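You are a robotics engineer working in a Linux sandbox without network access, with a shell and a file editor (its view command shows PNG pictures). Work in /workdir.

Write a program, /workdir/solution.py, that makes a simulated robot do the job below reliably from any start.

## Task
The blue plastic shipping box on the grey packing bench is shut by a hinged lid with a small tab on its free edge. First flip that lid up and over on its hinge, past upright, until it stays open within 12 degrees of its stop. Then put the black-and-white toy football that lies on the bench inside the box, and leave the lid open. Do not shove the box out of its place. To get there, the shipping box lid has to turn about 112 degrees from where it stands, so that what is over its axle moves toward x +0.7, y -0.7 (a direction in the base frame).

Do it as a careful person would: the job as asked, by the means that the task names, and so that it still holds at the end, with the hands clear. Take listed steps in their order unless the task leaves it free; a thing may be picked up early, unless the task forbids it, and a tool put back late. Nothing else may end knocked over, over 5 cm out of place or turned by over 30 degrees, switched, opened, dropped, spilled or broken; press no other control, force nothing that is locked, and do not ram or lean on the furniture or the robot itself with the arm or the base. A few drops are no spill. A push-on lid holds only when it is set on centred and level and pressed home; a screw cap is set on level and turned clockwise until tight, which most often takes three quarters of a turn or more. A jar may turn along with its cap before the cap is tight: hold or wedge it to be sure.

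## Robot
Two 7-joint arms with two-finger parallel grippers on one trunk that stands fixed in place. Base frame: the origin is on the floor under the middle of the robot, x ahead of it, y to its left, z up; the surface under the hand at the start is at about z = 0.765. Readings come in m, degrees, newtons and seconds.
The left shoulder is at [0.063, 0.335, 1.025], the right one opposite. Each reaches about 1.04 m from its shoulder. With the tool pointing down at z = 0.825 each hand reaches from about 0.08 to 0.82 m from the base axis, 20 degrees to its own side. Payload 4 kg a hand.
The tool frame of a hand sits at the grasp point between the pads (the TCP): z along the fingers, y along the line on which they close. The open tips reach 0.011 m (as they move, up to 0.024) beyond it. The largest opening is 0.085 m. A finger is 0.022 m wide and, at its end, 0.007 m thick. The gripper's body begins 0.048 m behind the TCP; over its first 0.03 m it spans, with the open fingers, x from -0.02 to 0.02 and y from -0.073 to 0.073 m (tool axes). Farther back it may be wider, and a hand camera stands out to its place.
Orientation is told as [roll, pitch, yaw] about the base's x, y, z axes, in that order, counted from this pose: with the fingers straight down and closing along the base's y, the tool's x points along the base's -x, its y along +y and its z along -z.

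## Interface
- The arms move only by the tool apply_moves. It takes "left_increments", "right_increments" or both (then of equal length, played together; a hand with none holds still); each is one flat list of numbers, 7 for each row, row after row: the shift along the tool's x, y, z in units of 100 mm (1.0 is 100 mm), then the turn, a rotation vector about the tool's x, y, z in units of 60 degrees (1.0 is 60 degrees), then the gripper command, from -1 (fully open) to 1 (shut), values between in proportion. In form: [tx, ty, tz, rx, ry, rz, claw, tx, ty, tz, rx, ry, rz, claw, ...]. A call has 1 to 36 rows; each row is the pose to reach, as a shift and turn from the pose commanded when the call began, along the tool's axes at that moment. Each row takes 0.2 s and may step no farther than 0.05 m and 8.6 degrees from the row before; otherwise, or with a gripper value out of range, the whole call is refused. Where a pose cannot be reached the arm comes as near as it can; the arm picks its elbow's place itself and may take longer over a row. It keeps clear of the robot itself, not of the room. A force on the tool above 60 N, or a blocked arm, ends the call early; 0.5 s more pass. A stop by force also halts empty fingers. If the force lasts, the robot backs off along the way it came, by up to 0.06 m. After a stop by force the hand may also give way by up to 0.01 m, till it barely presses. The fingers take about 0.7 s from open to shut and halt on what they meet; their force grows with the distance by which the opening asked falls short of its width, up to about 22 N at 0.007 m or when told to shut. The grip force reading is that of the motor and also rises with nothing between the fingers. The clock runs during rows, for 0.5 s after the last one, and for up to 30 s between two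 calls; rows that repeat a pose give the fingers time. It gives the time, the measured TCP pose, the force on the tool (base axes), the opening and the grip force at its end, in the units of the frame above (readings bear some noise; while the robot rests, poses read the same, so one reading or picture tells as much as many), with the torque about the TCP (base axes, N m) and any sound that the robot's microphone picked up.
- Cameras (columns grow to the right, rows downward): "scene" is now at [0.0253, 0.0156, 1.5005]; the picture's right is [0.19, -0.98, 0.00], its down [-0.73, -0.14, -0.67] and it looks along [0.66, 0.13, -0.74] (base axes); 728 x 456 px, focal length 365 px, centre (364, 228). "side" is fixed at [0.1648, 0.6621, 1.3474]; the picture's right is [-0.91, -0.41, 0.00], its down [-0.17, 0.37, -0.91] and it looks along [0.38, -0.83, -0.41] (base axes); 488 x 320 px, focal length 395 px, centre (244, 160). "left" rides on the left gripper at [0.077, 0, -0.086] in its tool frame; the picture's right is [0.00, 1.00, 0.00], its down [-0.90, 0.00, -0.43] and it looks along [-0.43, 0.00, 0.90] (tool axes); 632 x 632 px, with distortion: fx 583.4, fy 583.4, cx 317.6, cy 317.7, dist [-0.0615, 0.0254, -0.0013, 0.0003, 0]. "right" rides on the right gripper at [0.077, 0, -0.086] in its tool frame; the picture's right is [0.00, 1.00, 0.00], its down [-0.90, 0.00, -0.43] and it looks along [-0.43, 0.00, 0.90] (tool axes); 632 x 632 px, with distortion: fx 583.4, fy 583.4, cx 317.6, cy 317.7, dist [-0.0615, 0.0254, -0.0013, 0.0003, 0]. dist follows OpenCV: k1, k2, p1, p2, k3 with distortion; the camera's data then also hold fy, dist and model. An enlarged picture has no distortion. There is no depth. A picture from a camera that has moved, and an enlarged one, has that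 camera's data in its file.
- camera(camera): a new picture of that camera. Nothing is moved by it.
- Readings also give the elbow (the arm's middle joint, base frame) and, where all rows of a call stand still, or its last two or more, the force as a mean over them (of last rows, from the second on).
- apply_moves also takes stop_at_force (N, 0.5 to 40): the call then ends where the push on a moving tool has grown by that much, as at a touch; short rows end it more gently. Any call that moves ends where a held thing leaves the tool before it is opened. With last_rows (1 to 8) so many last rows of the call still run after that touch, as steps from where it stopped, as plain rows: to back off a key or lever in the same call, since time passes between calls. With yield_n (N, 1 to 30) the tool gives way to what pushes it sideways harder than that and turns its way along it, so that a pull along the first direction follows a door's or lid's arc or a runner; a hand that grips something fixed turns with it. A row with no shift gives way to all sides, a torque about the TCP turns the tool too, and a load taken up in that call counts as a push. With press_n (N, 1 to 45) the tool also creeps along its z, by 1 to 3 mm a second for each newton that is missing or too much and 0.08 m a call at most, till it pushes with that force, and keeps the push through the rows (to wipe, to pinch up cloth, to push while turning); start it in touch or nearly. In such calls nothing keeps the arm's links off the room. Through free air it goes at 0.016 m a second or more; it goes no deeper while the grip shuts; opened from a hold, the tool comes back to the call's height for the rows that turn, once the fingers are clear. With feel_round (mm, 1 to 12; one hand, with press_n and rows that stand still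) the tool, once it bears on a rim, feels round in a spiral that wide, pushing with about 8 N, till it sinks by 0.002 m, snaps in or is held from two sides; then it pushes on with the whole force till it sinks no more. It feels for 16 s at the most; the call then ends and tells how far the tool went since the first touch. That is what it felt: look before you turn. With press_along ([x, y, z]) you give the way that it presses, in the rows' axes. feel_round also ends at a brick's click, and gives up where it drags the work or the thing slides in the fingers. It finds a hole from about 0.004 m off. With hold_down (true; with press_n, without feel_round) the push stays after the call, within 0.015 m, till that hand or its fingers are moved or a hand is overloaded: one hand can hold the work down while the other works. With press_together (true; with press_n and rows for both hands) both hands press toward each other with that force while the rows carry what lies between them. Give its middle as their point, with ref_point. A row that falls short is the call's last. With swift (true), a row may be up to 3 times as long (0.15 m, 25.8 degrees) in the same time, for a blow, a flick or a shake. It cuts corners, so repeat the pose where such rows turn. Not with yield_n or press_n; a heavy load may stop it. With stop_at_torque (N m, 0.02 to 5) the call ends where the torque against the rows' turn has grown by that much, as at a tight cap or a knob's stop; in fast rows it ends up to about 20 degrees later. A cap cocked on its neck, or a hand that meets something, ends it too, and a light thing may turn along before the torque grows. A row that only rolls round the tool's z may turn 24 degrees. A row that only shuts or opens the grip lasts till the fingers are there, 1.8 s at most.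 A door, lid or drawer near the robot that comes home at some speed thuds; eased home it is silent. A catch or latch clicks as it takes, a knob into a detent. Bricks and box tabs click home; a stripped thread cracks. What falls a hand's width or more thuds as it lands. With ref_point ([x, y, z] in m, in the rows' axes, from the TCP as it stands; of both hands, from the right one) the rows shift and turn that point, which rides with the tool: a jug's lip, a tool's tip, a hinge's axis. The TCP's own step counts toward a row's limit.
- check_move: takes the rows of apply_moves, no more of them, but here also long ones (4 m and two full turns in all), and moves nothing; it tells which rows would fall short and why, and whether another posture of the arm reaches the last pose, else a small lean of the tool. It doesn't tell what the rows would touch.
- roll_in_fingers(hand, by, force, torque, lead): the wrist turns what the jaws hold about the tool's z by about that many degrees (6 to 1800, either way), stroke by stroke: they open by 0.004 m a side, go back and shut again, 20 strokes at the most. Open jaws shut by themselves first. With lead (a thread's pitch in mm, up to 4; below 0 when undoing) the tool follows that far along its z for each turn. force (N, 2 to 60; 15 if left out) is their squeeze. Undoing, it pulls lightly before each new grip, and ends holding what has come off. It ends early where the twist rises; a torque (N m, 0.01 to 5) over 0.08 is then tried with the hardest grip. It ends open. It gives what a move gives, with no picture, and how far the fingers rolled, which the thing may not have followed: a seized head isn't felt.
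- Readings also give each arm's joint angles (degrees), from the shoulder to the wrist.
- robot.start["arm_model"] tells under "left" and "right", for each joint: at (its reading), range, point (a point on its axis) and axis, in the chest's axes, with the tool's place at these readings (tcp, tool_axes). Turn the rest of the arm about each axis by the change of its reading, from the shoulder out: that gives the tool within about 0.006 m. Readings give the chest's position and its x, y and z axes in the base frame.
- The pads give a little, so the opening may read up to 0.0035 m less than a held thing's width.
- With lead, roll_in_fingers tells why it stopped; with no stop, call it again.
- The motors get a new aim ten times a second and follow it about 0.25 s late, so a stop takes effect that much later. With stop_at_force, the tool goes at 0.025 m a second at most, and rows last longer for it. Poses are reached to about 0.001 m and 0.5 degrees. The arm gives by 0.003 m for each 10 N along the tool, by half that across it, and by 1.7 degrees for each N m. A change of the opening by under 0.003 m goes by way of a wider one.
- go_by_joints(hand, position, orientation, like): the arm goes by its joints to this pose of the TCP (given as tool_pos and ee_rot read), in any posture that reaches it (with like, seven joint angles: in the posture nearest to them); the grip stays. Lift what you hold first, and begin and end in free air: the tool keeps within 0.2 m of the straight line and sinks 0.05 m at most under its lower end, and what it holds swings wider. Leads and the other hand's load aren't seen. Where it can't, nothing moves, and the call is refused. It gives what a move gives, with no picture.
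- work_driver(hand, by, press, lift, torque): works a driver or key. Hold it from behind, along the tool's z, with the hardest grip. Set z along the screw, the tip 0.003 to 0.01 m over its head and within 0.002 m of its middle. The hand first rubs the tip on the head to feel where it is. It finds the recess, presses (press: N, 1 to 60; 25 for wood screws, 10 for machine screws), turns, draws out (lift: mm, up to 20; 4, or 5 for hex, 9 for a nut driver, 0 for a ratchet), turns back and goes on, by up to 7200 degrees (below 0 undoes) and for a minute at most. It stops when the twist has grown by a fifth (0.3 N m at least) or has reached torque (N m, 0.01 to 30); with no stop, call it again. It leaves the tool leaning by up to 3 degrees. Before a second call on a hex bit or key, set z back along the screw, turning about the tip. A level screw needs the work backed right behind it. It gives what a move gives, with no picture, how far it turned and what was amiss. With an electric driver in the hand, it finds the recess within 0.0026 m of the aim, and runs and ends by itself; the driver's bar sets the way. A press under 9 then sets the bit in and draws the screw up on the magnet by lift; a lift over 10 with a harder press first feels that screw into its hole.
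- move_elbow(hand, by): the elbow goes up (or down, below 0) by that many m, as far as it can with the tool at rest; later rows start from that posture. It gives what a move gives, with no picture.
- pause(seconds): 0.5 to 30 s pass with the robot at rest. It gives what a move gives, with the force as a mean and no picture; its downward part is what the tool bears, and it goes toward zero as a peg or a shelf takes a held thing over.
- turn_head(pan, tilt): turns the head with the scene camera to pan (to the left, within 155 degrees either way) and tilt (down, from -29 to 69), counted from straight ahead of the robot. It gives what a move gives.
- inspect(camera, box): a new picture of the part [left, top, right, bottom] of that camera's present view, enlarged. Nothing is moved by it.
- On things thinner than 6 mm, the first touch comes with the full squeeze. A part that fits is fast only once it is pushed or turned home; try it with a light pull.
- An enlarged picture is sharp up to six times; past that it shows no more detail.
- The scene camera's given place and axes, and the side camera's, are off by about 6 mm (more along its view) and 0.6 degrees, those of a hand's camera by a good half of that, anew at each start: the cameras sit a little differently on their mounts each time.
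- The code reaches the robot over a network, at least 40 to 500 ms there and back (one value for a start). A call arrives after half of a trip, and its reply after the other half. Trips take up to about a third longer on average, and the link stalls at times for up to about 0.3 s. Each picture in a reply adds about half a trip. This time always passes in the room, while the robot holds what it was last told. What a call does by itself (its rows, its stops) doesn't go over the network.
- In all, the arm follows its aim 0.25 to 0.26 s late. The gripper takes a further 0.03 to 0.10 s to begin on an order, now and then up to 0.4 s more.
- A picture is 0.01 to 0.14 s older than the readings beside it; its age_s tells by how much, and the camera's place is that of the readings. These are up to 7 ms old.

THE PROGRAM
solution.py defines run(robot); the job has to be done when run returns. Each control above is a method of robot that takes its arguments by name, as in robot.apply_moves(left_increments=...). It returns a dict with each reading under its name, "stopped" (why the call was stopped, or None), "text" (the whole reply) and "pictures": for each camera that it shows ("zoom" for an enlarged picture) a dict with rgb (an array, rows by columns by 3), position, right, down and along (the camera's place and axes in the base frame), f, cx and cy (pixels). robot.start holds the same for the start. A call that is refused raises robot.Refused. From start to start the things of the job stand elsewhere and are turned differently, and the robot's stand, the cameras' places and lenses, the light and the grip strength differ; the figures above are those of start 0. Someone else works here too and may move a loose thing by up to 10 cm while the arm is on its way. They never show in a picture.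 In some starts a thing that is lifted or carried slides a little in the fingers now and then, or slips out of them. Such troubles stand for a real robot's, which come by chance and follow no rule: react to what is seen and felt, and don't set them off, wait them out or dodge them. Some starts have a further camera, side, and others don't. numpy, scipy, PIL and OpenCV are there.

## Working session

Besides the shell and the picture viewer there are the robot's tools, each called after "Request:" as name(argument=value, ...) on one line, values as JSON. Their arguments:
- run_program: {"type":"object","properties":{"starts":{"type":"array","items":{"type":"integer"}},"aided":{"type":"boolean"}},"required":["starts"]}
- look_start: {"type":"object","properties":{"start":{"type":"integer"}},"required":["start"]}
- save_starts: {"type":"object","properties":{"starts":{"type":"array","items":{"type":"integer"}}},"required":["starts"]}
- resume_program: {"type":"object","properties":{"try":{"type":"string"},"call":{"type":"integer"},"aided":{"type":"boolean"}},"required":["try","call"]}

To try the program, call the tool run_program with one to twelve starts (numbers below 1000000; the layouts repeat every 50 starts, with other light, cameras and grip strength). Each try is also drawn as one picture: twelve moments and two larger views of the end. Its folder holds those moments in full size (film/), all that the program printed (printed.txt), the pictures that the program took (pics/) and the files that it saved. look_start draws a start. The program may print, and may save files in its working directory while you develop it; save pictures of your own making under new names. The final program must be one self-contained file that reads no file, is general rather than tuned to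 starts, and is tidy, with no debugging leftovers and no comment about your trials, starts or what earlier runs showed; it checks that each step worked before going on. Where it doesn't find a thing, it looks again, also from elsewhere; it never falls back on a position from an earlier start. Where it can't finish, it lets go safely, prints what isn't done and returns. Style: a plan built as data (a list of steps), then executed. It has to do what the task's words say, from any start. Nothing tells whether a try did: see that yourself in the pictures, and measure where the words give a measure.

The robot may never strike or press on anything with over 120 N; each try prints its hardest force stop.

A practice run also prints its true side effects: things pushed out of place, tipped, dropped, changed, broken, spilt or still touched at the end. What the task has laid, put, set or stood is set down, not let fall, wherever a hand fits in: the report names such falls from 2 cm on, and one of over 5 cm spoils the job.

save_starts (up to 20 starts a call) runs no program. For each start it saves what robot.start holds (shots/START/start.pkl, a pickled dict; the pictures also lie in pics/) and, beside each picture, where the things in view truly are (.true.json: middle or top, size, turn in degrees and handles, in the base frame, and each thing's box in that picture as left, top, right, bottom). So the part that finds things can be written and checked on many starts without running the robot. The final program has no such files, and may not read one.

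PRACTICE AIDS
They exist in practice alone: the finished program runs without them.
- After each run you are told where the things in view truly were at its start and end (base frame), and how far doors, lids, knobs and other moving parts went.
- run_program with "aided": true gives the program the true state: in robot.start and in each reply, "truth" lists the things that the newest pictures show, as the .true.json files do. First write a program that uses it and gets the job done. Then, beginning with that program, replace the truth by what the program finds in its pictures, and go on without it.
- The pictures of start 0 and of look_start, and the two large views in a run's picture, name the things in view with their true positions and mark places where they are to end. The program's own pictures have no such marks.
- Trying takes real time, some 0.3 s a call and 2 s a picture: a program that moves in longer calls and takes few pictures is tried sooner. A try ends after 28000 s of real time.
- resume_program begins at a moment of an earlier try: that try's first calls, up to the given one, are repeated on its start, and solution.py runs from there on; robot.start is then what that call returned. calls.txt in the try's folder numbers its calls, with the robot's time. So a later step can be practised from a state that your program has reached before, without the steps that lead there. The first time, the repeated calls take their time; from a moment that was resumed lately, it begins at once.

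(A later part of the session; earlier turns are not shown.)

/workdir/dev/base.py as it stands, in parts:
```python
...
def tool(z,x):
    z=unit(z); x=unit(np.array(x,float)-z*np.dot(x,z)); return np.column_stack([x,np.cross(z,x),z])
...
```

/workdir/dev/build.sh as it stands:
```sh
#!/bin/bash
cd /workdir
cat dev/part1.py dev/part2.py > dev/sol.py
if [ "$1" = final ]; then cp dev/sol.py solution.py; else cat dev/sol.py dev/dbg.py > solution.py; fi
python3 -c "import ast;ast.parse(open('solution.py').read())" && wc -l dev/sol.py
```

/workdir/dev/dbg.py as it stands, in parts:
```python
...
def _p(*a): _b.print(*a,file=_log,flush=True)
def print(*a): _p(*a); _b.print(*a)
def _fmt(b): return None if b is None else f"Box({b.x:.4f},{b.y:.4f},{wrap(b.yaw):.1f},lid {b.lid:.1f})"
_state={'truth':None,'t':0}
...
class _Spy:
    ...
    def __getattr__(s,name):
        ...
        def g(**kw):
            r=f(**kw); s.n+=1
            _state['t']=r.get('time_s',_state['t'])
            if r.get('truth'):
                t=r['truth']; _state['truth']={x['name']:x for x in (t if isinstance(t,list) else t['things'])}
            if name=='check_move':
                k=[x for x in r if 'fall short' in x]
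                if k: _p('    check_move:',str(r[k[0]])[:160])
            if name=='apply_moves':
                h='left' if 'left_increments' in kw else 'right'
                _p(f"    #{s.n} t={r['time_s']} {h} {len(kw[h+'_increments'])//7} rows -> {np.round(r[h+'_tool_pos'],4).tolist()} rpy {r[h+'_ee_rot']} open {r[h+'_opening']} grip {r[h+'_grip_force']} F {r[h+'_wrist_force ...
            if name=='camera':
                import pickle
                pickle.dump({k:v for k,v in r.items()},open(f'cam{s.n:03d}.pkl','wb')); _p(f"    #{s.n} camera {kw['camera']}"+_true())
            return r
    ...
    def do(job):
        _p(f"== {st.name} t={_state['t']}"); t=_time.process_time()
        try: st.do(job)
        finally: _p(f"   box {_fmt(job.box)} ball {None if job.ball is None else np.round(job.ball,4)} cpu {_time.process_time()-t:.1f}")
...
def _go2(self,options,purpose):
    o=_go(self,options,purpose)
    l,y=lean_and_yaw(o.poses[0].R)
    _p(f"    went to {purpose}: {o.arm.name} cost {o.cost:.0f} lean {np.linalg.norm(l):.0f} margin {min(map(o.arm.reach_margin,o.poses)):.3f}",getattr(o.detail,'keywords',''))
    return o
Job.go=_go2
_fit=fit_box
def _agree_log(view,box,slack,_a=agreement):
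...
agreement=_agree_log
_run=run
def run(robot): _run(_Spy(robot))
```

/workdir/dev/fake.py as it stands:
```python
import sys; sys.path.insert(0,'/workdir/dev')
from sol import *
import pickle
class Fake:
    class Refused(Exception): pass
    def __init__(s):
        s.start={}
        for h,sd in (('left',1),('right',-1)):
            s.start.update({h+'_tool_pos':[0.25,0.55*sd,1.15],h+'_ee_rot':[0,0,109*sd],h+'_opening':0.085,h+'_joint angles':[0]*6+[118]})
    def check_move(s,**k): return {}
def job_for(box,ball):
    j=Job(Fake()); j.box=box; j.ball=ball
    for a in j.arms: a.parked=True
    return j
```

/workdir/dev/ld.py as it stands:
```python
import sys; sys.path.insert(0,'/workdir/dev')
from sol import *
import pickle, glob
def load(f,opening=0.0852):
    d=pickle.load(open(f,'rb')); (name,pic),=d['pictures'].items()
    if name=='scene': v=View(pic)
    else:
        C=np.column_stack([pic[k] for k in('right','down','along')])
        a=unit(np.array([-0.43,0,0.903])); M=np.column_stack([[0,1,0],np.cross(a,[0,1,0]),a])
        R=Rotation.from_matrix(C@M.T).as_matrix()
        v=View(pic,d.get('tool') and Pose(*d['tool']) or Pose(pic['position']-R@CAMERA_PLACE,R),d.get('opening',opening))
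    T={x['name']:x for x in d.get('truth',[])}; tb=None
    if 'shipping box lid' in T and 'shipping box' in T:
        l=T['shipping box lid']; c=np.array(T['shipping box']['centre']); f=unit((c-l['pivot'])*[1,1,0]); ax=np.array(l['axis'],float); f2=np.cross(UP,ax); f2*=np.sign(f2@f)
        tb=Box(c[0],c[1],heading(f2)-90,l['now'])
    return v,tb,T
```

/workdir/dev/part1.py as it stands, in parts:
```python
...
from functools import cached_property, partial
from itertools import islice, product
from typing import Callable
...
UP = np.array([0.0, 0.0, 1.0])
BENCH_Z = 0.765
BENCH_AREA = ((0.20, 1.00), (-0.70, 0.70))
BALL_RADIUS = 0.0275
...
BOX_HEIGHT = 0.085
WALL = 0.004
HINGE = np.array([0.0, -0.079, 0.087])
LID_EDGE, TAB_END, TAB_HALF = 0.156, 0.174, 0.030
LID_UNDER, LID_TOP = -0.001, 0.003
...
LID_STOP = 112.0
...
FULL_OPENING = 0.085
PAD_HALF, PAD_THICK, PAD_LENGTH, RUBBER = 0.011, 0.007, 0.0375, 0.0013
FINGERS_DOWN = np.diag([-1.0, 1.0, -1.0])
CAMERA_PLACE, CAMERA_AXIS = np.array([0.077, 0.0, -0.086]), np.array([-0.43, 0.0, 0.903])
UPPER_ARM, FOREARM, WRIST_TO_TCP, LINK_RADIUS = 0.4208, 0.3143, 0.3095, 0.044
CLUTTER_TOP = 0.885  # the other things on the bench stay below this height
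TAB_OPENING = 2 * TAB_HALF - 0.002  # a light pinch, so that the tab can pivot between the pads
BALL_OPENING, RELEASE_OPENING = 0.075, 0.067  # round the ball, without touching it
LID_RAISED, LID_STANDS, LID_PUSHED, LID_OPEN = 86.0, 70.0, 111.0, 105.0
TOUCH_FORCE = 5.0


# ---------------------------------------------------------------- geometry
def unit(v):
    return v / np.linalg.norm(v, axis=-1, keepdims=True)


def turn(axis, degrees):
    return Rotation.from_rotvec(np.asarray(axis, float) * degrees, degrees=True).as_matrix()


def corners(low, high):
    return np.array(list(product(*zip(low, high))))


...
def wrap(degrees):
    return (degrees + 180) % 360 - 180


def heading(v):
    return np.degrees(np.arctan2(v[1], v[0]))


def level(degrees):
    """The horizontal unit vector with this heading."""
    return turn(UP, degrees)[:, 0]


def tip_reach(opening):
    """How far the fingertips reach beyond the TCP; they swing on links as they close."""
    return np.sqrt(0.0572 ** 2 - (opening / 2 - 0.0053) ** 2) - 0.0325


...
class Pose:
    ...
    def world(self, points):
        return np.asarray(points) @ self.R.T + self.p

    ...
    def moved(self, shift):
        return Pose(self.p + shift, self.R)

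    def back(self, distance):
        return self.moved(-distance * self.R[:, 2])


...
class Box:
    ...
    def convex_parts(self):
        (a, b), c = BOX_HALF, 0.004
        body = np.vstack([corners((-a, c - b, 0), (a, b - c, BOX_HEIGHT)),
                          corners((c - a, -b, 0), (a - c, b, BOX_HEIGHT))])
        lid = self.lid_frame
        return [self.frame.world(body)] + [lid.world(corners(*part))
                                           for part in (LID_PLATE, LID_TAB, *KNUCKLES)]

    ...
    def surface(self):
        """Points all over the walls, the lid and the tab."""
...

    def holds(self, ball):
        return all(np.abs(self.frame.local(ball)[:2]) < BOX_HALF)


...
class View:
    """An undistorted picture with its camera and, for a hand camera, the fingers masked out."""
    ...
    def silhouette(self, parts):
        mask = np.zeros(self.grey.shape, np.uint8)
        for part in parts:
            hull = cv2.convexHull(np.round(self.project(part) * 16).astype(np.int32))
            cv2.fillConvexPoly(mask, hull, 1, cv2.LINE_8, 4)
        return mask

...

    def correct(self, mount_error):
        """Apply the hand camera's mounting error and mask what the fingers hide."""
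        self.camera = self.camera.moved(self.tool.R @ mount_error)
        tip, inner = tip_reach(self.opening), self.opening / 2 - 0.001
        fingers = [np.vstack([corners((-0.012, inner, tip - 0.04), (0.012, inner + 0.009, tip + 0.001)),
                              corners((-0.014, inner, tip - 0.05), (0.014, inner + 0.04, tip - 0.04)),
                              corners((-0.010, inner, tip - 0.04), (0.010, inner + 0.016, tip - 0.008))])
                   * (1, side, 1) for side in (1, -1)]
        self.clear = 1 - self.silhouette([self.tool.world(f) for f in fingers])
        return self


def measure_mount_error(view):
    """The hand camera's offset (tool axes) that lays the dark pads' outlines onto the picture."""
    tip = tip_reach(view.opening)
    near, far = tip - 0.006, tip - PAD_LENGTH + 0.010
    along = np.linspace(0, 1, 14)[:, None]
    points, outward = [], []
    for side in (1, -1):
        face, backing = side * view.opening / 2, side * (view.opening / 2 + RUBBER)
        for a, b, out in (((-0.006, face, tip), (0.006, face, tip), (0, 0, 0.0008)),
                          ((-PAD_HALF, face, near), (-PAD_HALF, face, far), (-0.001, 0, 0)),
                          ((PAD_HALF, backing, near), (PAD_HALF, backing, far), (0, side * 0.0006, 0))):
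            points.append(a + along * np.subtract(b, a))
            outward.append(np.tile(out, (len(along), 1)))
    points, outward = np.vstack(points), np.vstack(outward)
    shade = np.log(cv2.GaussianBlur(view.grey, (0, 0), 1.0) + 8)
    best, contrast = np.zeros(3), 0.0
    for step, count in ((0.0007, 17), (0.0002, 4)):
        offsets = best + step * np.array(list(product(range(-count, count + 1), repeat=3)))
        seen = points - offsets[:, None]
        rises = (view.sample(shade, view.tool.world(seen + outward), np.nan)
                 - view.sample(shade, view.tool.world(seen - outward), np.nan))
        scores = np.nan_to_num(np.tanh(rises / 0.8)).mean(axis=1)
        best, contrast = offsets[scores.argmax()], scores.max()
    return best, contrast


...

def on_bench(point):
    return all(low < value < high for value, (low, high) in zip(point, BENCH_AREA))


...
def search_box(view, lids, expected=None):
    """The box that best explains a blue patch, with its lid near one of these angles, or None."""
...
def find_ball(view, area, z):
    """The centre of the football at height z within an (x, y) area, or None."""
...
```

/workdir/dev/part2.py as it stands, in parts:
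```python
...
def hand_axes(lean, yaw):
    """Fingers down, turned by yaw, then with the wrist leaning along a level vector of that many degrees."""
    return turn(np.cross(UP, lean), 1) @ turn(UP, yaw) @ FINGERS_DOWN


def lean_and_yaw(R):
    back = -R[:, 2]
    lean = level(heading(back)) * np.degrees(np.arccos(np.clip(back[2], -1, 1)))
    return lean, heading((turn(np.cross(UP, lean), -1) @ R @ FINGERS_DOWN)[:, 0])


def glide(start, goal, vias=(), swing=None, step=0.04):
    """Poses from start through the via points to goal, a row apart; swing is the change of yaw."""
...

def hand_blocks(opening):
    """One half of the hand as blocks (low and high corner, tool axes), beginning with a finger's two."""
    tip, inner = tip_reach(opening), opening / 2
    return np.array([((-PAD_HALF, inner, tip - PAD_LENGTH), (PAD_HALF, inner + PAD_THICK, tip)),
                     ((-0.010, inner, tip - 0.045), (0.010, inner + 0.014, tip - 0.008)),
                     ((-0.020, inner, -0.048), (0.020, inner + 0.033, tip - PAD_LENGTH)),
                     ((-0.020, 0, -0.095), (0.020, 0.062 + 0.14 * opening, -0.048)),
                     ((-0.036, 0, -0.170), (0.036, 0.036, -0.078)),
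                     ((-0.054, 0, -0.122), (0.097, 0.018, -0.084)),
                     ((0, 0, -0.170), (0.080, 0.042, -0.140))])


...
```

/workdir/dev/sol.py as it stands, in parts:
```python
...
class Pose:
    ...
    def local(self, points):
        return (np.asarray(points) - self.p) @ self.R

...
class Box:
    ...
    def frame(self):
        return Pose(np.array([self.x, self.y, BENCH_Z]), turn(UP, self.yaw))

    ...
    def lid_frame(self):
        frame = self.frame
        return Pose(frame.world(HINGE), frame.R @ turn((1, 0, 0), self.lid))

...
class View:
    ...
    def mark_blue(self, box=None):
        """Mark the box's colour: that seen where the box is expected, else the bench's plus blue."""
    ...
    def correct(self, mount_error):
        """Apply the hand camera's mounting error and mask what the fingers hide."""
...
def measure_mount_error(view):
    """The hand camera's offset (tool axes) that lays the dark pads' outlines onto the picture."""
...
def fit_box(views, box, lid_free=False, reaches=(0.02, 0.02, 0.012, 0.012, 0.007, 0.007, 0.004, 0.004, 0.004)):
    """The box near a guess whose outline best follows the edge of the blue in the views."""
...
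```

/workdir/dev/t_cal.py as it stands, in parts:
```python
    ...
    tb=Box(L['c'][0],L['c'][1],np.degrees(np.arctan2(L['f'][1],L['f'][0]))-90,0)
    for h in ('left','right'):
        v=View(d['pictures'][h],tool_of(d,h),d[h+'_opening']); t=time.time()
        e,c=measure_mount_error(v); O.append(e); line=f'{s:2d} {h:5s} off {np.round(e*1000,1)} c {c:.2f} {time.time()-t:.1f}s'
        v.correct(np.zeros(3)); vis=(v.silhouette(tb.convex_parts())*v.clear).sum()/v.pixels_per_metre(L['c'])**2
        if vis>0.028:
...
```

View /workdir/dev/m1.png

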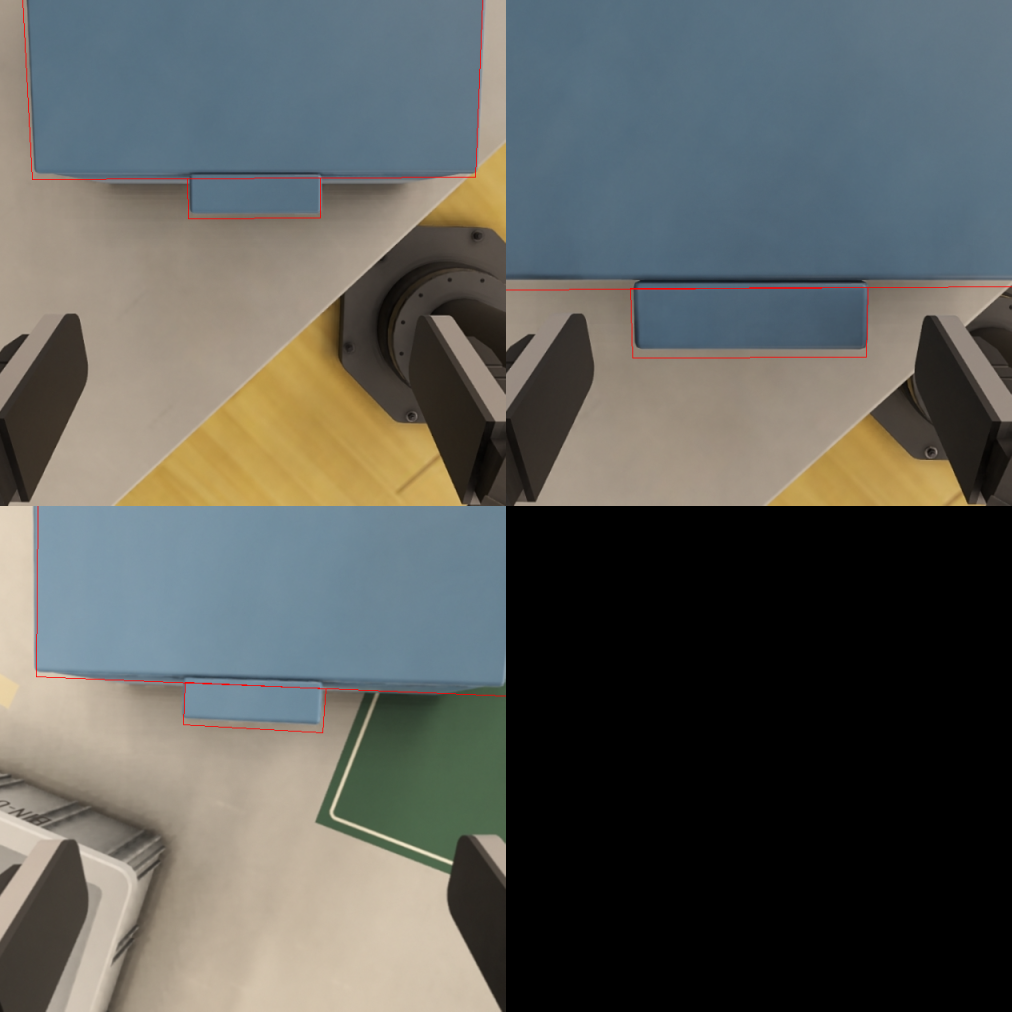

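```bash
cd /workdir; cat > dev/t11.py <<'E'
from ld import *
import re
for run in ['011_start0','012_start0','012_start4','012_start8','012_start10']:
    for f in sorted(glob.glob(f'/workdir/runs/{run}/cam*.pkl'))[:9]:
        v,tb,T=load(f)
        if v.tool is None or tb is None or abs(tb.lid)>1: continue
        e,c=measure_mount_error(v); v.correct(e); v.mark_blue(tb); b=fit_box([v],tb)
        d=tb.frame.local(b.frame.p)*1000
        cam=tb.lid_frame.local(v.camera.p)
        print(run,f[-7:-4],'err along hinge %.1f front %.1f yaw %.1f'%(d[0],d[1],b.yaw-tb.yaw),'cam',np.round(cam,3),'camside %.1f'%(v.tool.R[:,0]@tb.frame.R[:,1]),np.round(e*1000,1))
E
cd dev; python3 t11.py
```

```text
011_start0 009 err along hinge 0.5 front -1.7 yaw -0.3 cam [-0.046  0.178  0.385] camside 0.4 [-4.2  1.6 -2.3]
011_start0 013 err along hinge -1.1 front -2.2 yaw -0.2 cam [-0.     0.17   0.216] camside -0.9 [-4.4  1.6 -2.3]
011_start0 015 err along hinge -0.9 front -2.3 yaw -0.2 cam [-0.002  0.149  0.157] camside -0.9 [-4.4  1.6 -2.3]
011_start0 017 err along hinge -0.9 front -2.3 yaw -0.3 cam [-0.003  0.136  0.12 ] camside -0.9 [-4.4  1.6 -2.3]
012_start0 009 err along hinge 0.4 front -1.6 yaw -0.3 cam [-0.047  0.178  0.386] camside 0.4 [-4.4  1.6 -2.3]
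012_start0 014 err along hinge -0.8 front -0.7 yaw -0.1 cam [0.002 0.132 0.208] camside -1.0 [-0.4 -3.   1.9]
012_start0 016 err along hinge -0.3 front -1.1 yaw -0.1 cam [0.002 0.122 0.15 ] camside -1.0 [-0.4 -3.   1.9]
012_start0 018 err along hinge -0.3 front -1.5 yaw -0.1 cam [-0.001  0.114  0.112] camside -1.0 [-0.4 -3.   1.9]
012_start4 013 err along hinge -0.2 front -5.1 yaw 0.5 cam [ 0.07  -0.039  0.379] camside 0.6 [ 2.3 -0.3 -4.8]
012_start4 016 err along hinge -0.1 front -3.6 yaw 0.2 cam [-0.001  0.078  0.205] camside 0.7 [ 2.3 -0.2 -4.9]
012_start4 018 err along hinge 0.2 front -3.1 yaw 0.2 cam [-0.002  0.123  0.164] camside 0.7 [ 2.3 -0.2 -4.9]
012_start4 020 err along hinge 0.7 front -2.5 yaw 0.2 cam [-0.003  0.151  0.135] camside 0.7 [ 2.3 -0.2 -4.7]
012_start8 009 err along hinge -2.9 front -0.5 yaw -0.3 cam [-0.14   0.045  0.378] camside 0.2 [ 5.1  0.5 -0.9]
012_start8 014 err along hinge 1.5 front -2.8 yaw 0.4 cam [-0.033  0.168  0.199] camside -0.9 [-8.2 -3.3 10.5]
012_start8 016 err along hinge 1.2 front -2.4 yaw 0.4 cam [-0.018  0.144  0.145] camside -0.9 [-8.2 -3.3 10. ]
012_start8 018 err along hinge 1.3 front -3.0 yaw 0.5 cam [-0.01   0.131  0.107] camside -0.9 [-8.2 -3.3 10.4]
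012_start8 026 err along hinge 1.9 front -2.8 yaw 0.7 cam [-0.115  0.149  0.362] camside -0.4 [-8.2 -3.3 10.5]
012_start8 029 err along hinge 1.6 front -2.9 yaw 0.6 cam [-0.028  0.165  0.198] camside -0.9 [-8.2 -3.3 10.5]
012_start8 031 err along hinge 1.1 front -2.8 yaw 0.7 cam [-0.015  0.143  0.143] camside -0.9 [-8.2 -3.3 10. ]
012_start8 033 err along hinge 1.9 front -2.8 yaw 1.0 cam [-0.008  0.131  0.106] camside -0.9 [-8.2 -3.3 10.4]
012_start10 009 err along hinge 0.5 front -4.2 yaw 0.3 cam [0.033 0.171 0.391] camside -0.2 [ 0.   2.8 -4.9]
012_start10 012 err along hinge 0.4 front -2.4 yaw 0.3 cam [-0.003  0.165  0.219] camside -0.9 [ 0.   2.8 -4.9]
012_start10 014 err along hinge 0.2 front -2.3 yaw 0.2 cam [-0.002  0.147  0.163] camside -0.9 [ 0.   2.8 -4.9]
012_start10 016 err along hinge 0.4 front -2.2 yaw 0.2 cam [-0.002  0.132  0.125] camside -0.9 [ 0.   2.8 -4.9]
```

```bash
cd /workdir; python3 - <<'E'
s=open('dev/part1.py').read()
s=s.replace("LID_EDGE, TAB_END, TAB_HALF = 0.156, 0.174, 0.030","LID_EDGE, TAB_END, TAB_HALF = 0.154, 0.172, 0.030")
old=s[s.index('    def correct(self'):s.index('def measure_mount_error')]
s=s.replace(old,'''    def correct(self, mount_error, hand):
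        """Apply the hand camera's mounting error and mask what these blocks of the hand hide."""
        self.camera = self.camera.moved(self.tool.R @ mount_error)
        self.clear = 1 - self.silhouette([self.tool.world(corners(low - 0.001, high + 0.001) * (1, side, 1))
                                          for (low, high), side in product(hand, (1, -1))])
        return self


''')
s=s.replace('''def on_bench(point):''','''def mismatch(view, box):
    """The share of the picture that is blue well outside the box's silhouette, or not blue well inside."""
    shape, band = view.silhouette(box.convex_parts()), np.ones((41, 41))
    wrong = np.where(view.blue > 0.5, 1 - cv2.dilate(shape, band), cv2.erode(shape, band))
    return wrong[view.clear > 0].mean()


def on_bench(point):''')
open('dev/part1.py','w').write(s)
s=open('dev/part2.py').read()
head=s[:s.index('def hand_blocks')]
open('dev/part2.py','w').write(head+'''def hand_blocks(opening, with_ball=False):
    """One half of the hand as blocks (low and high corner, tool axes), from the fingertip back."""
    tip, inner = tip_reach(opening), opening / 2
    ball = [((-BALL_RADIUS, 0, -BALL_RADIUS), (BALL_RADIUS,) * 3)] if with_ball else []
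    return np.array([*ball,
                     ((-PAD_HALF, inner, tip - PAD_LENGTH), (PAD_HALF, inner + PAD_THICK, tip)),
                     ((-0.010, inner, tip - 0.045), (0.010, inner + 0.014, tip - 0.008)),
                     ((-0.020, inner, -0.048), (0.020, inner + 0.033, tip - PAD_LENGTH)),
                     ((-0.020, 0, -0.095), (0.020, 0.062 + 0.14 * opening, -0.048)),
                     ((-0.036, 0, -0.170), (0.036, 0.036, -0.078)),
                     ((-0.054, 0, -0.122), (0.097, 0.018, -0.084)),
                     ((0, 0, -0.170), (0.080, 0.042, -0.140))])


def gap(pose, blocks, points):
    """The least distance between points and the blocks of a hand at this pose."""
    local = pose.local(points)[:, None]
    local[..., 1] = np.abs(local[..., 1])
    outside = np.maximum(blocks[:, 0] - local, local - blocks[:, 1]).clip(min=0)
    return np.sqrt((outside ** 2).sum(axis=2).min())


def gap_to_line(start, end, points):
    line = end - start
    along = np.clip((points - start) @ line / (line @ line), 0, 1)[:, None]
    return np.linalg.norm(points - start - along * line, axis=1).min()


def lowest(pose, blocks):
    """The height of the lowest corner of a hand at this pose."""
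    up = pose.R[2] * (1, -np.sign(pose.R[2, 1]), 1)
    return pose.p[2] + (blocks * up).min(axis=1).sum(axis=1).min()


def looking_at(point, distance, R):
    return Pose(point - R @ (CAMERA_AXIS * distance + CAMERA_PLACE), R)


def pushing(box, lid, R, spot):
    """The hand with its shut fingers against the underside of the lid at this angle, their tips at a
    spot of it. Fingers that lean across the lid touch its edge instead."""
    frame = replace(box, lid=lid).lid_frame
    pose = Pose(frame.world((*spot, 0)), R).back(tip_reach(0))
    edges = [np.linspace((x, y, low[2]), (x, y, high[2]), 20) for low, high in hand_blocks(0)[:2]
             for x, y in product((low[0], high[0]), (high[1], -high[1]))]
    x, y, z = frame.local(pose.world(np.vstack(edges))).T
    under_lid = y < np.where(np.abs(x) < TAB_HALF, TAB_END, LID_EDGE)
    return pose.moved((LID_UNDER - z[under_lid].max()) * frame.R[:, 2])


@dataclass(frozen=True)
class TabHold:
    """A way to raise the lid by its tab. With no skew, the fingers pinch both ends of the tab; leaning
    along the hinge by skew, they are shut and hook under one end. The hand tilts toward the box's
    front by tilt, and by rise more as the lid goes up. Its camera is on that side (1) or the hinge's (-1)."""
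    tilt: float
    rise: float
    skew: float = 0.0
    camera_side: int = -1

    def pose(self, box, lid):
        progress = lid / LID_RAISED
        tilted = box.frame.R @ turn((1, 0, 0), -self.tilt - self.rise * progress)
        R = tilted @ turn((0, 1, 0), self.skew) @ turn(UP, -90 * self.camera_side) @ FINGERS_DOWN
        if self.skew:
            spot = (np.sign(self.skew) * (TAB_HALF - 0.012), TAB_END - np.interp(lid, (10, 40), (0.002, 0.012)))
            return pushing(box, lid, R, spot).moved(-0.004 * UP * (1 - progress))
        # The arc shrinks a little, which keeps the box pressed to the bench.
        pivot = replace(box, lid=lid).lid_frame.world((0, TAB_END - 0.005 - 0.002 * progress, 0.001))
        outward = 0.006 * min(1, 1 - (self.tilt + self.rise / 2) / 45)
        return Pose(pivot + outward * tilted[:, 1], R).back(tip_reach(2 * TAB_HALF) - 0.005)

    @property
    def awkwardness(self):
        return abs(self.tilt - 5) / 2 + self.rise / 2 + (50 + abs(abs(self.skew) - 45) if self.skew else 0)


TAB_HOLDS = ([TabHold(tilt, rise) for tilt, rise in product((-20, -10, 0, 10, 20), (0, 15, 30))]
             + [TabHold(tilt, rise, camera_side=1) for tilt, rise in product((-45, -35, -25), (0, 15, 30))]
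             + [TabHold(*hook) for hook in product((15, 25), (0, 15, 30, 45), (-55, -45, -35, 35, 45, 55))])


# ---------------------------------------------------------------- an arm

class Failed(Exception):
    """A step did not work."""


class Arm:
    def __init__(self, robot, name):
        self.robot, self.name = robot, name
        self.side = 1 if name == "left" else -1
        self.shoulder = np.array([0.063, 0.335 * self.side, 1.025])
        self.rest = Pose(np.array([0.30, 0.66 * self.side, 1.12]), hand_axes(np.zeros(3), -126 * self.side))
        self.read(robot.start)
        self.aim, self.width = self.pose, FULL_OPENING  # as commanded
        self.mount_error, self.mount_contrast = np.zeros(3), 0.0
        self.way_out = []  # poses back to free air, the last one first

    def read(self, reply):
        tool_pos, ee_rot, self.opening, self.joints = (
            reply[f"{self.name}_{reading}"] for reading in ("tool_pos", "ee_rot", "opening", "joint angles"))
        self.pose = Pose(np.array(tool_pos), Rotation.from_euler("xyz", ee_rot, degrees=True).as_matrix() @ FINGERS_DOWN)

    @property
    def has_ball(self):
        return self.width < 2 * BALL_RADIUS - 0.008 and abs(self.opening - 2 * BALL_RADIUS) < 0.007

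    def wrist_and_elbow(self, pose):
        wrist = pose.back(WRIST_TO_TCP).p
        span = np.linalg.norm(wrist - self.shoulder)
        along = (wrist - self.shoulder) / span
        foot = min((UPPER_ARM ** 2 - FOREARM ** 2 + span ** 2) / (2 * span), UPPER_ARM)
        return wrist, self.shoulder + foot * along + np.sqrt(UPPER_ARM ** 2 - foot ** 2) * unit(UP - along * along[2])

    def reach_margin(self, pose):
        """How far within the arm's reach and its wrist's bend the pose lies, and how far forward the elbow."""
        wrist, elbow = self.wrist_and_elbow(pose)
        span = np.linalg.norm(wrist - self.shoulder)
        bend = np.degrees(np.arccos(np.clip(unit(wrist - elbow) @ pose.R[:, 2], -1, 1)))
        forward = (elbow - self.shoulder) @ level(heading(wrist - self.shoulder))
        return min(0.728 - span, span - 0.28, 0.003 * (116 - bend), 0.02 + 0.3 * forward)

    def roll_at(self, pose):
        """About where the last joint stands at this pose, and the change of yaw that leads there."""
        orbit = wrap(heading(pose.back(WRIST_TO_TCP).p - self.shoulder)
                     - heading(self.aim.back(WRIST_TO_TCP).p - self.shoulder))
        swing = lean_and_yaw(pose.R)[1] - lean_and_yaw(self.aim.R)[1]
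        roll = wrap(self.joints[6] + self.side * (orbit - swing))
        return roll, orbit - self.side * (roll - self.joints[6])

    def orientations(self, point, leans, asides=(0,), roll_step=30):
        """The hand leaning toward the shoulder, or aside of that, and rolled in steps from where its
        camera is on the side away from the shoulder."""
        inward = heading(self.shoulder - point)
        for lean, aside, roll in product(leans, asides, range(-150, 151, roll_step)):
            if lean or not aside:
                yield lean, roll, hand_axes(lean * level(inward + aside), inward + roll)

    def clearance(self, pose, blocks, points):
        """The least distance from the points to the hand's blocks, the wrist and the forearm."""
        wrist, elbow = self.wrist_and_elbow(pose)
        return min(gap(pose, blocks, points),
                   *(gap_to_line(wrist, end, points) - LINK_RADIUS for end in (pose.back(0.15).p, elbow)))

    def rows(self, poses):
        rows = [[*self.aim.local(pose.p) / 0.1,
                 *Rotation.from_matrix(self.aim.R.T @ pose.R).as_rotvec(degrees=True) / 60,
                 1 - 2 * self.width / FULL_OPENING] for pose in poses]
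        return {f"{self.name}_increments": np.ravel(rows).tolist()}

    def can_follow(self, route, work):
        samples = route[::-(len(route) // 28 + 1)][::-1] + work
        return f"{self.name} hand would fall short" not in self.robot.check_move(**self.rows(samples))

    def follow(self, poses, **stops):
        """Move through the poses; tell whether the hand came to the last one with nothing stopping it."""
        for first in range(0, len(poses), 36):
            part = poses[first:first + 36]
            reply = self.robot.apply_moves(**self.rows(part), **stops)
            self.read(reply)
            if reply["stopped"] or np.linalg.norm(self.pose.p - part[-1].p) > 0.008:
                self.aim = self.pose
                return False
            self.aim = part[-1]
        return True

    def feel_way_to(self, goal):
        if not self.follow(glide(self.aim, goal, step=0.01), stop_at_force=TOUCH_FORCE):
            raise Failed("the hand met something on its way")

    def grip(self, width):
        if width != self.width:
            self.width = width
            self.follow([self.aim] * 4)

    def back_out(self):
        while self.way_out:
            self.follow(glide(self.aim, self.way_out.pop(), step=0.02))

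    def settle_at_rest(self):
        """Take the resting pose by the joints, with the elbow up and every joint far from its limits."""
        orientation = Rotation.from_matrix(self.rest.R @ FINGERS_DOWN).as_euler("xyz", degrees=True)
        self.read(self.robot.go_by_joints(hand=self.name, position=self.rest.p.tolist(), orientation=orientation.tolist(),
                                          like=[-54, 12, 0, 77, 0, 91, 0]))
        self.aim = self.pose

    def look(self):
        view = View(self.robot.camera(camera=self.name)["pictures"][self.name], self.pose, self.opening)
        if self.mount_contrast < 0.65 and self.opening > FULL_OPENING - 0.002:
            error, contrast = measure_mount_error(view)
            if contrast > max(self.mount_contrast, 0.5):
                self.mount_error, self.mount_contrast = error, contrast
        return view.correct(self.mount_error, hand_blocks(self.opening, self.has_ball)[:-4])


@dataclass
class Option:
    """One way to do something: its poses, of which the first is in free air, and what goes with them."""
    cost: float
    arm: Arm
    poses: list
    is_safe: Callable = lambda: True
    detail: object = None


# ---------------------------------------------------------------- the job

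class Job:
    def __init__(self, robot):
        self.robot = robot
        self.arms = [Arm(robot, "left"), Arm(robot, "right")]
        self.arm = self.arms[0]  # the one at work
        self.box = self.ball = None  # as last seen
        self.lid_angles = (0,)  # near which the lid may stand
        self.hold = None  # of the tab
        self.spot = None  # the hand's pose for setting the ball down
        self.ball_was_set = False

    # ---- getting about

    def has_way(self, arm, start, goal, opening, room):
        """Whether the arm keeps this much room from the box all the way from start to goal."""
        blocks = hand_blocks(opening)
        return not self.box or all(arm.clearance(pose, blocks, self.box.surface) > room
                                   for pose in [goal] + glide(goal, start, step=0.02))

    def route(self, arm, goal):
        """The shortest of some ways through free air to the goal, or None."""
        blocks, ends = hand_blocks(arm.opening, arm.has_ball), (arm.aim, goal)
        box = self.box.surface if self.box else np.zeros((1, 3))
        room = min(0.035, *(0.8 * arm.clearance(end, blocks, box) for end in ends))
        floor = min(CLUTTER_TOP, *(lowest(end, blocks) - 0.005 for end in ends))
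        slack = min(0.0, *(arm.reach_margin(end) - 0.01 for end in ends))
        shifts = [r * level(h) + z * UP for r, z in ((0.1, 0), (0.2, 0), (0.3, 0), (0.1, 0.1), (0.1, 0.2))
                  for h in range(0, 360, 45)] + [z * UP for z in (0.06, 0.12, 0.2)]
        detours = [[]] + [vias for d in shifts for vias in ([arm.aim.p + d], [goal.p + d], [arm.aim.p + d, goal.p + d])]

        def effort(vias):
            return np.linalg.norm(np.diff([arm.aim.p, *vias, goal.p], axis=0) * (1, 1, 2), axis=1).sum()

        for vias in sorted(detours, key=effort):
            poses = glide(arm.aim, goal, vias, arm.roll_at(goal)[1], step=0.025 if arm.has_ball else 0.04)
            if all(arm.reach_margin(pose) > slack and lowest(pose, blocks) > floor
                   and arm.clearance(pose, blocks, box) >= room for pose in poses):
                return poses
        return None

    def ranked(self, options):
        """The options that are within reach and safe, best first."""
        def cost(option):
            margin = min(map(option.arm.reach_margin, option.poses))
            if margin < 0:
                return np.inf
            roll, swing = option.arm.roll_at(option.poses[0])
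            return (option.cost + 1500 * max(0, 0.04 - margin) + 2 * max(0, abs(roll) - 135) + abs(swing) / 20
                    + 10 * (option.arm is not self.arm))

        costs = sorted(((cost(option), option) for option in options), key=lambda pair: pair[0])
        return (option for cost, option in costs if cost < np.inf and option.is_safe())

    def go(self, options, purpose):
        """Bring a hand to the first pose of the best option that its arm can follow to the end."""
        for option in islice(self.ranked(options), 25):
            arm = option.arm
            if arm is not self.arm:
                self.park(self.arm)
                self.arm = arm
            route = self.route(arm, option.poses[0])
            if route and arm.can_follow(route, option.poses[1:]):
                if not arm.follow(route):
                    raise Failed(f"the hand was stopped on its way to {purpose}")
                return option
        raise Failed(f"no arm can get to {purpose}")

    def park(self, arm):
        if np.linalg.norm(arm.pose.p - arm.rest.p) > 0.02:
            route = self.box and self.route(arm, arm.rest)
            if route:
                arm.follow(route)
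            arm.settle_at_rest()

    def park_both(self):
        for arm in self.arms:
            self.park(arm)

    def look_down_on(self, point, distance, past_box=False):
        """A hand camera's picture of a point from well above it."""
        def options():
            for arm in self.arms:
                for _, _, R in arm.orientations(point, (0, 15, 30, 45, 60), (0, -45, 45)):
                    pose = looking_at(point, distance, R)
                    cost = abs(np.degrees(np.arccos(-R[2] @ CAMERA_AXIS)) - 12)
                    if past_box:
                        cost += 4000 * max(0, 0.04 - gap_to_line(point, pose.world(CAMERA_PLACE), self.box.surface))
                    yield Option(cost, arm, [pose], partial(self.has_way, arm, pose, pose, FULL_OPENING, 0.04))

        return self.go(options(), "a place to look from").arm.look()

    def survey(self):
        """Pictures of the bench: from the head, turned several ways, and then from the hands."""
        self.park_both()
        for pan, tilt in ((0, 52), (25, 45), (-25, 45)):
            self.robot.turn_head(pan=pan, tilt=tilt)
            yield View(self.robot.camera(camera="scene")["pictures"]["scene"])
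        places = [np.array([x, y, BENCH_Z]) for y, x in product((0.4, 0.0, -0.4), (0.42, 0.74))]
        if self.box:
            places = [self.box.frame.world((0, y, 0)) for y in (-0.22, 0.0)] + places
        for place in places:
            yield self.look_down_on(place, 0.46, past_box=bool(self.box))

    # ---- the lid

    def find_box(self):
        for view in self.survey():
            box = search_box(view, self.lid_angles)
            if box:
                self.box, self.ball = box, find_ball(view, BENCH_AREA, BENCH_Z + BALL_RADIUS)
                return
        raise Failed("the box is not to be seen")

    def measure_box(self):
        view = self.look_down_on(self.box.frame.world((0, 0, 0.13 if self.box.lid else BOX_HEIGHT)), 0.40)
        box = search_box(view, self.lid_angles, self.box)
        if not box:
            raise Failed("the box is not where it was")
        self.box = box

    def take_tab(self):
        def is_safe(arm, hold):
            behind_fingers = hand_blocks(0 if hold.skew else 2 * TAB_HALF)[2:]
            return all(arm.clearance(hold.pose(self.box, lid), behind_fingers, replace(self.box, lid=lid).surface) > 0.004
                       for lid in np.linspace(0, LID_RAISED, 5))

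        def options():
            for arm, hold in product(self.arms, TAB_HOLDS):
                arc = [hold.pose(self.box, lid) for lid in np.linspace(0, LID_RAISED, 4)]
                yield Option(hold.awkwardness, arm, [arc[0].back(0.10)] + arc, partial(is_safe, arm, hold), hold)

        self.hold = hold = self.go(options(), "the tab").detail
        arm, views = self.arm, []
        arm.way_out = [arm.aim]
        for stand_off, tolerance in ((0.04, 0.015), (0.0, 0.005), (None, 0.005)):
            view = arm.look().mark_blue(self.box)
            box = fit_box([view], self.box)
            if mismatch(view, box) > 0.02 or np.linalg.norm(hold.pose(box, 0).p - hold.pose(self.box, 0).p) > tolerance:
                raise Failed("the box has been moved")
            views.append(view)
            self.box = fit_box(views, box, reaches=(0.004, 0.004))
            if stand_off is not None:
                arm.grip(0.0 if hold.skew else FULL_OPENING)
                arm.feel_way_to(hold.pose(self.box, 0).back(stand_off))
        if not hold.skew:
            arm.grip(2 * TAB_HALF + 0.006)
            arm.grip(TAB_OPENING)

    def has_tab(self):
        return bool(self.hold.skew) or self.arm.opening > TAB_OPENING + 0.001

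    def raise_lid(self):
        arm, self.lid_angles = self.arm, (0, 80, 105)
        arc = [self.hold.pose(self.box, lid) for lid in np.linspace(0, LID_RAISED, 36)]
        if not arm.follow(arc, stop_at_force=3 * TOUCH_FORCE):
            reached = np.argmin([np.linalg.norm(pose.p - arm.pose.p) for pose in arc])
            arm.way_out += arc[:reached:3] if self.has_tab() else []
            raise Failed("the lid did not come along")
        self.box = replace(self.box, lid=LID_RAISED)
        clear = arc[-4] if self.hold.skew else arc[-1]
        arm.way_out = [clear.moved(0.05 * UP), clear]
        self.let_go()

    def lid_stands(self):
        return self.box.lid > LID_STANDS

    def push_lid(self):
        box = self.box
        angles = np.linspace(min(box.lid, 100) - 12, LID_PUSHED, 16)

        def is_safe(arm, poses):
            return (self.has_way(arm, *poses[:2], 0, 0.012)
                    and arm.clearance(poses[2], hand_blocks(0)[2:], replace(box, lid=LID_PUSHED).surface) > 0.006)

        def options():
            normal = replace(box, lid=LID_STOP).lid_frame.R[:, 2]
            for arm, spot in product(self.arms, ((0, LID_EDGE), (-0.065, 0.138), (0.065, 0.138))):
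                for lean, _, R in arm.orientations(box.lid_frame.p, (0, 15, 30, 45, 60, 70), (0, -40, 40)):
                    first, last = (pushing(box, lid, R, spot) for lid in angles[[0, -1]])
                    poses = [first.moved(0.07 * UP), first, last]
                    cost = lean / 2 + 10 * bool(spot[0]) + 40 * (R[:, 2] @ normal < 0.2)
                    yield Option(cost, arm, poses, partial(is_safe, arm, poses), (R, spot))

        option = self.go(options(), "the raised lid")
        arm = self.arm
        arm.grip(0.0)
        arm.way_out = option.poses[:1]
        arm.feel_way_to(option.poses[1])
        arm.way_out = option.poses[:2]
        arm.follow([pushing(box, lid, *option.detail) for lid in angles], stop_at_force=TOUCH_FORCE)
        self.box = replace(box, lid=LID_PUSHED)
        self.let_go()

    def lid_is_open(self):
        return self.box.lid > LID_OPEN

    # ---- the ball

    def ball_near(self, view, point, spread):
        area = [(value - spread, value + spread) for value in point[:2]]
        return find_ball(view, area, BENCH_Z + BALL_RADIUS + WALL * self.box.holds(point))

    def locate_ball(self):
        sightings = (find_ball(view, BENCH_AREA, BENCH_Z + BALL_RADIUS) for view in self.survey())
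        for guess in chain([self.ball], sightings):
            if guess is not None:
                self.ball = self.ball_near(self.look_down_on(guess, 0.36, past_box=True), guess, 0.17)
                if self.ball is not None:
                    return
        raise Failed("the football is not to be seen")

    def ball_is_set_inside(self):
        return self.ball_was_set and self.box.holds(self.ball)

    def ways_down(self, arm, spots, floor):
        """Ways to set the ball on a floor. A leaning hand ends higher if a finger would meet that first."""
        for spot, cost in spots:
            for lean, _, R in arm.orientations(spot, (0, 10, 20, 25, 30, 35, 45), (0, -40, 40), 15):
                pose = Pose(np.append(spot[:2], floor + BALL_RADIUS), R).back(0.002)
                fall = max(0.0, floor + 0.002 - lowest(pose, hand_blocks(2 * BALL_RADIUS)))
                across = abs(R[:, 1] @ self.box.frame.R[:, 1])
                for rise in (UP, R[:, 2] / R[2, 2]) if fall < 0.015 else ():
                    poses = [pose.moved(fall * UP + 0.105 * rise), pose.moved(fall * UP)]
                    yield Option(cost + lean / 2 + 3000 * fall + 20 * across, arm, poses,
                                 partial(self.has_way, arm, *poses, RELEASE_OPENING, 0.010))

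    def ways_into_box(self, arm):
        spots = [(self.box.frame.world((x, y, 0)), 200 * abs(x)) for x, y in product((0, -0.03, 0.03), (0.01, 0.03))]
        return self.ways_down(arm, spots, BENCH_Z + WALL)

    def ways_onto_bench(self, arm):
        """Down where the ball came from or, better, nearer to the box, where the other arm gets at it."""
        spots = [(self.ball + share * (self.box.frame.p - self.ball), 1000 - 300 * share) for share in (0, 0.2, 0.4, 0.6)]
        return self.ways_down(arm, [spots[0]] + [spot for spot in spots[1:] if self.box.distance(spot[0]) > 0.22], BENCH_Z)

    def grasp_ball(self):
        def options():
            for arm in self.arms:
                detour = 0 if next(self.ranked(self.ways_into_box(arm)), None) else 200
                for lean, roll, R in arm.orientations(self.ball, (0, 10, 20, 30, 45), range(-90, 91, 30), 15):
                    pose = Pose(self.ball, R).back(0.002)
                    poses = [pose.back(0.125 / -R[2, 2]), pose]
                    if lowest(pose, hand_blocks(2 * BALL_RADIUS)) > self.ball[2] - BALL_RADIUS + 0.004:
                        yield Option(abs(lean - 20) / 2 + abs(roll) / 4 + detour, arm, poses,
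                                     partial(self.has_way, arm, *poses, BALL_OPENING, 0.012))

        arm = self.go(options(), "the football").arm
        arm.way_out, self.ball_was_set = [arm.aim], False
        for stand_off, tolerance in ((0.055, 0.02), (0.0, 0.005), (None, 0.005)):
            ball = self.ball_near(arm.look(), self.ball, 0.03)
            if ball is None or np.linalg.norm(ball - self.ball) > tolerance:
                raise Failed("the football has been moved")
            self.ball = ball
            if stand_off is not None:
                arm.grip(BALL_OPENING)
                arm.feel_way_to(Pose(ball, arm.aim.R).back(stand_off + 0.002))
        arm.grip(2 * BALL_RADIUS - 0.010)

    def has_ball(self):
        return self.arm.has_ball

    def carry_ball(self):
        arm = self.arm
        arm.back_out()
        if arm.has_ball:
            self.spot = self.go(chain(self.ways_into_box(arm), self.ways_onto_bench(arm)), "the box").poses[-1]
            if self.box.holds(self.spot.p) and mismatch(arm.look().mark_blue(self.box), self.box) > 0.04:
                raise Failed("the box has been moved")

    def set_ball_down(self):
        arm = self.arm
        arm.way_out = [arm.aim]
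        if arm.follow(glide(arm.aim, self.spot.moved(0.005 * UP), step=0.01), stop_at_force=TOUCH_FORCE):
            arm.follow(glide(arm.aim, self.spot.moved(-0.005 * UP), step=0.001), stop_at_force=3.0)
        if not arm.has_ball or arm.pose.p[2] > self.spot.p[2] + 0.015:
            raise Failed("the football did not come down to rest in the fingers")
        self.ball, self.ball_was_set = arm.pose.p, True
        arm.grip(RELEASE_OPENING)
        self.let_go()

    # ---- letting go

    def let_go(self):
        """Loosen the fingers from the tab or a resting ball, and take the hand back to free air."""
        if self.arm.width:
            self.arm.grip(max(self.arm.width, RELEASE_OPENING + 0.003))
        self.arm.back_out()
        self.arm.grip(FULL_OPENING)

    def recover(self):
        """Ease down whatever the hand still holds, and get clear."""
        arm = self.arm
        if arm.has_ball:
            arm.back_out()
            self.spot = self.go(self.ways_onto_bench(arm), "a place for the football").poses[-1]
            self.set_ball_down()
        while len(arm.way_out) > 1:
            arm.follow(glide(arm.aim, arm.way_out.pop(), step=0.02))
        self.let_go()


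@dataclass(frozen=True)
class Step:
    name: str
    do: Callable
    worked: Callable = lambda job: True  # beyond the checks within do, which raise Failed
    else_from: str = "measure the box"
    needless: Callable = lambda job: False


PLAN = [
    Step("find the box", Job.find_box, else_from="find the box"),
    Step("measure the box", Job.measure_box, else_from="find the box"),
    Step("take hold of the tab", Job.take_tab, Job.has_tab, needless=Job.lid_stands),
    Step("raise the lid", Job.raise_lid, needless=Job.lid_stands),
    Step("see the lid stand", Job.measure_box, Job.lid_stands, needless=Job.lid_is_open),
    Step("push the lid to its stop", Job.push_lid, needless=Job.lid_is_open),
    Step("see the lid stay open", Job.measure_box, Job.lid_is_open),
    Step("find the football", Job.locate_ball, else_from="find the football"),
    Step("grasp the football", Job.grasp_ball, Job.has_ball, "find the football", Job.ball_is_set_inside),
    Step("carry the football to the box", Job.carry_ball, Job.has_ball, needless=Job.ball_is_set_inside),
    Step("set the football down", Job.set_ball_down, needless=Job.ball_is_set_inside),
    Step("see the lid still open", Job.measure_box, Job.lid_is_open),
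    Step("see the football lie inside", Job.locate_ball, Job.ball_is_set_inside, "find the football"),
    Step("take the hands away", Job.park_both, else_from="take the hands away"),
]


def run(robot):
    job, failures, names, index = Job(robot), Counter(), [step.name for step in PLAN], 0
    while index < len(PLAN):
        step = PLAN[index]
        try:
            if not step.needless(job):
                step.do(job)
                if not step.worked(job):
                    raise Failed("the check after it failed")
            index += 1
        except (Failed, robot.Refused) as reason:
            print(f"Could not {step.name}: {reason}.")
            failures[step.name] += 1
            try:
                job.recover()
            except (Failed, robot.Refused) as reason:
                print(f"Could not get clear: {reason}.")
            if failures[step.name] >= TRIES:
                print("Not done: " + ", ".join(names[index:]) + ".")
                return
            index = names.index(step.else_from)
    print("Done: the lid is open and the football lies in the box.")
''')
s=open('dev/part1.py').read()
s=s.replace("from itertools import islice, product","from itertools import chain, islice, product")
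s=s.replace("TOUCH_FORCE = 5.0\n","TOUCH_FORCE = 5.0\nTRIES = 6  # of one step\n")
s=s.replace('''    def holds(self, ball):''','''    def distance(self, point):
        return np.hypot(point[0] - self.x, point[1] - self.y)

    def holds(self, ball):''')
open('dev/part1.py','w').write(s)
s=open('dev/dbg.py').read()
s=s.replace("getattr(o.detail,'keywords','')","o.detail if isinstance(o.detail,TabHold) else ''")
old=s[s.index('_fit=fit_box'):s.index('_run=run')]
s=s.replace(old,'''def mismatch(view,box,_m=mismatch):
    m=_m(view,box); _p(f"    fit {_fmt(box)} mismatch {m:.4f}"); return m
''')
s=s.replace("            if name=='apply_moves':","            if name=='go_by_joints': _p(f\"    #{s.n} t={r['time_s']} joints {kw['hand']} -> {r[kw['hand']+'_tool_pos']} J {r[kw['hand']+'_joint angles']} {r['stopped']}\")\n            if name=='apply_moves':")
s=s.replace("s.n+=1\n","s.n+=1\n            for h in ('left','right'):\n                if h+'_opening' in r: _state[h]=r[h+'_opening']\n")
s=s.replace("pickle.dump({k:v for k,v in r.items()},","pickle.dump({**r,'opening':_state.get(kw['camera'],0.085)},")
open('dev/dbg.py','w').write(s)
E
dev/build.sh; python3 - <<'E'
import sys; sys.path.insert(0,'/workdir/dev')
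from fake import *
a=Job(Fake()).arms[0]
w,e=a.wrist_and_elbow(a.rest); print(w,e,a.reach_margin(a.rest), a.rest.R[:,0], heading(w-a.shoulder))
b=Box(0.6,0,0,0)
for h in (TabHold(15,0,45),TabHold(25,30,-55),TabHold(15,0,35)):
  for lid in (0,10,20,45,86):
    p=h.pose(b,lid); bb=replace(b,lid=lid); tip=p.world((0,0,tip_reach(0)))
    print(h,lid,np.round(bb.lid_frame.local(tip)*1000,1),np.round(b.frame.local(tip)*1000,1),round(gap(p,hand_blocks(0)[2:],bb.surface)*1000,1),round(gap(p,hand_blocks(0)[:2],bb.surface[:-5])*1000,1))
E
```

```text
977 dev/sol.py
[0.3    0.66   1.4295] [0.1148584  0.40611384 1.43649261] 0.046404213533403654 [0.58778525 0.80901699 0.        ] 53.89931821830821
TabHold(tilt=15, rise=0, skew=45, camera_side=-1) 0 [ 18.  170.  -37.2] [18.  91.  49.8] 2.0 7.1
TabHold(tilt=15, rise=0, skew=45, camera_side=-1) 10 [ 18.  169.4 -31.5] [18.  93.3 85.4] 7.3 6.8
TabHold(tilt=15, rise=0, skew=45, camera_side=-1) 20 [ 18.  165.6 -28. ] [ 18.   86.2 117.3] 5.6 14.6
TabHold(tilt=15, rise=0, skew=45, camera_side=-1) 45 [ 18.  158.7 -21.3] [ 18.   48.3 184.1] 1.6 9.8
TabHold(tilt=15, rise=0, skew=45, camera_side=-1) 86 [ 18.  160.  -12.7] [ 18.  -55.1 245.7] 12.7 4.0
TabHold(tilt=25, rise=30, skew=-55, camera_side=-1) 0 [-18.  170.  -31.9] [-18.   91.   55.1] 1.6 5.6
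TabHold(tilt=25, rise=30, skew=-55, camera_side=-1) 10 [-18.  169.4 -23.8] [-18.   91.9  93. ] 6.8 9.6
TabHold(tilt=25, rise=30, skew=-55, camera_side=-1) 20 [-18.  165.6 -21.7] [-18.   84.  123.3] 4.2 13.2
TabHold(tilt=25, rise=30, skew=-55, camera_side=-1) 45 [-18.  158.7 -14.3] [-18.   43.3 189.1] 2.6 3.6
TabHold(tilt=25, rise=30, skew=-55, camera_side=-1) 86 [-18.  160.  -12.4] [-18.  -55.5 245.7] 9.4 8.2
TabHold(tilt=15, rise=0, skew=35, camera_side=-1) 0 [ 18.  170.  -46.3] [18.  91.  40.7] 0.0 9.5
TabHold(tilt=15, rise=0, skew=35, camera_side=-1) 10 [ 18.  169.4 -34.7] [18.  93.8 82.2] 3.9 7.9
TabHold(tilt=15, rise=0, skew=35, camera_side=-1) 20 [ 18.  165.6 -29.4] [ 18.   86.7 116. ] 6.4 15.4
TabHold(tilt=15, rise=0, skew=35, camera_side=-1) 45 [ 18.  158.7 -22. ] [ 18.   48.7 183.7] 6.4 10.3
TabHold(tilt=15, rise=0, skew=35, camera_side=-1) 86 [ 18.  160.  -12.6] [ 18.  -55.3 245.7] 20.5 4.5
```

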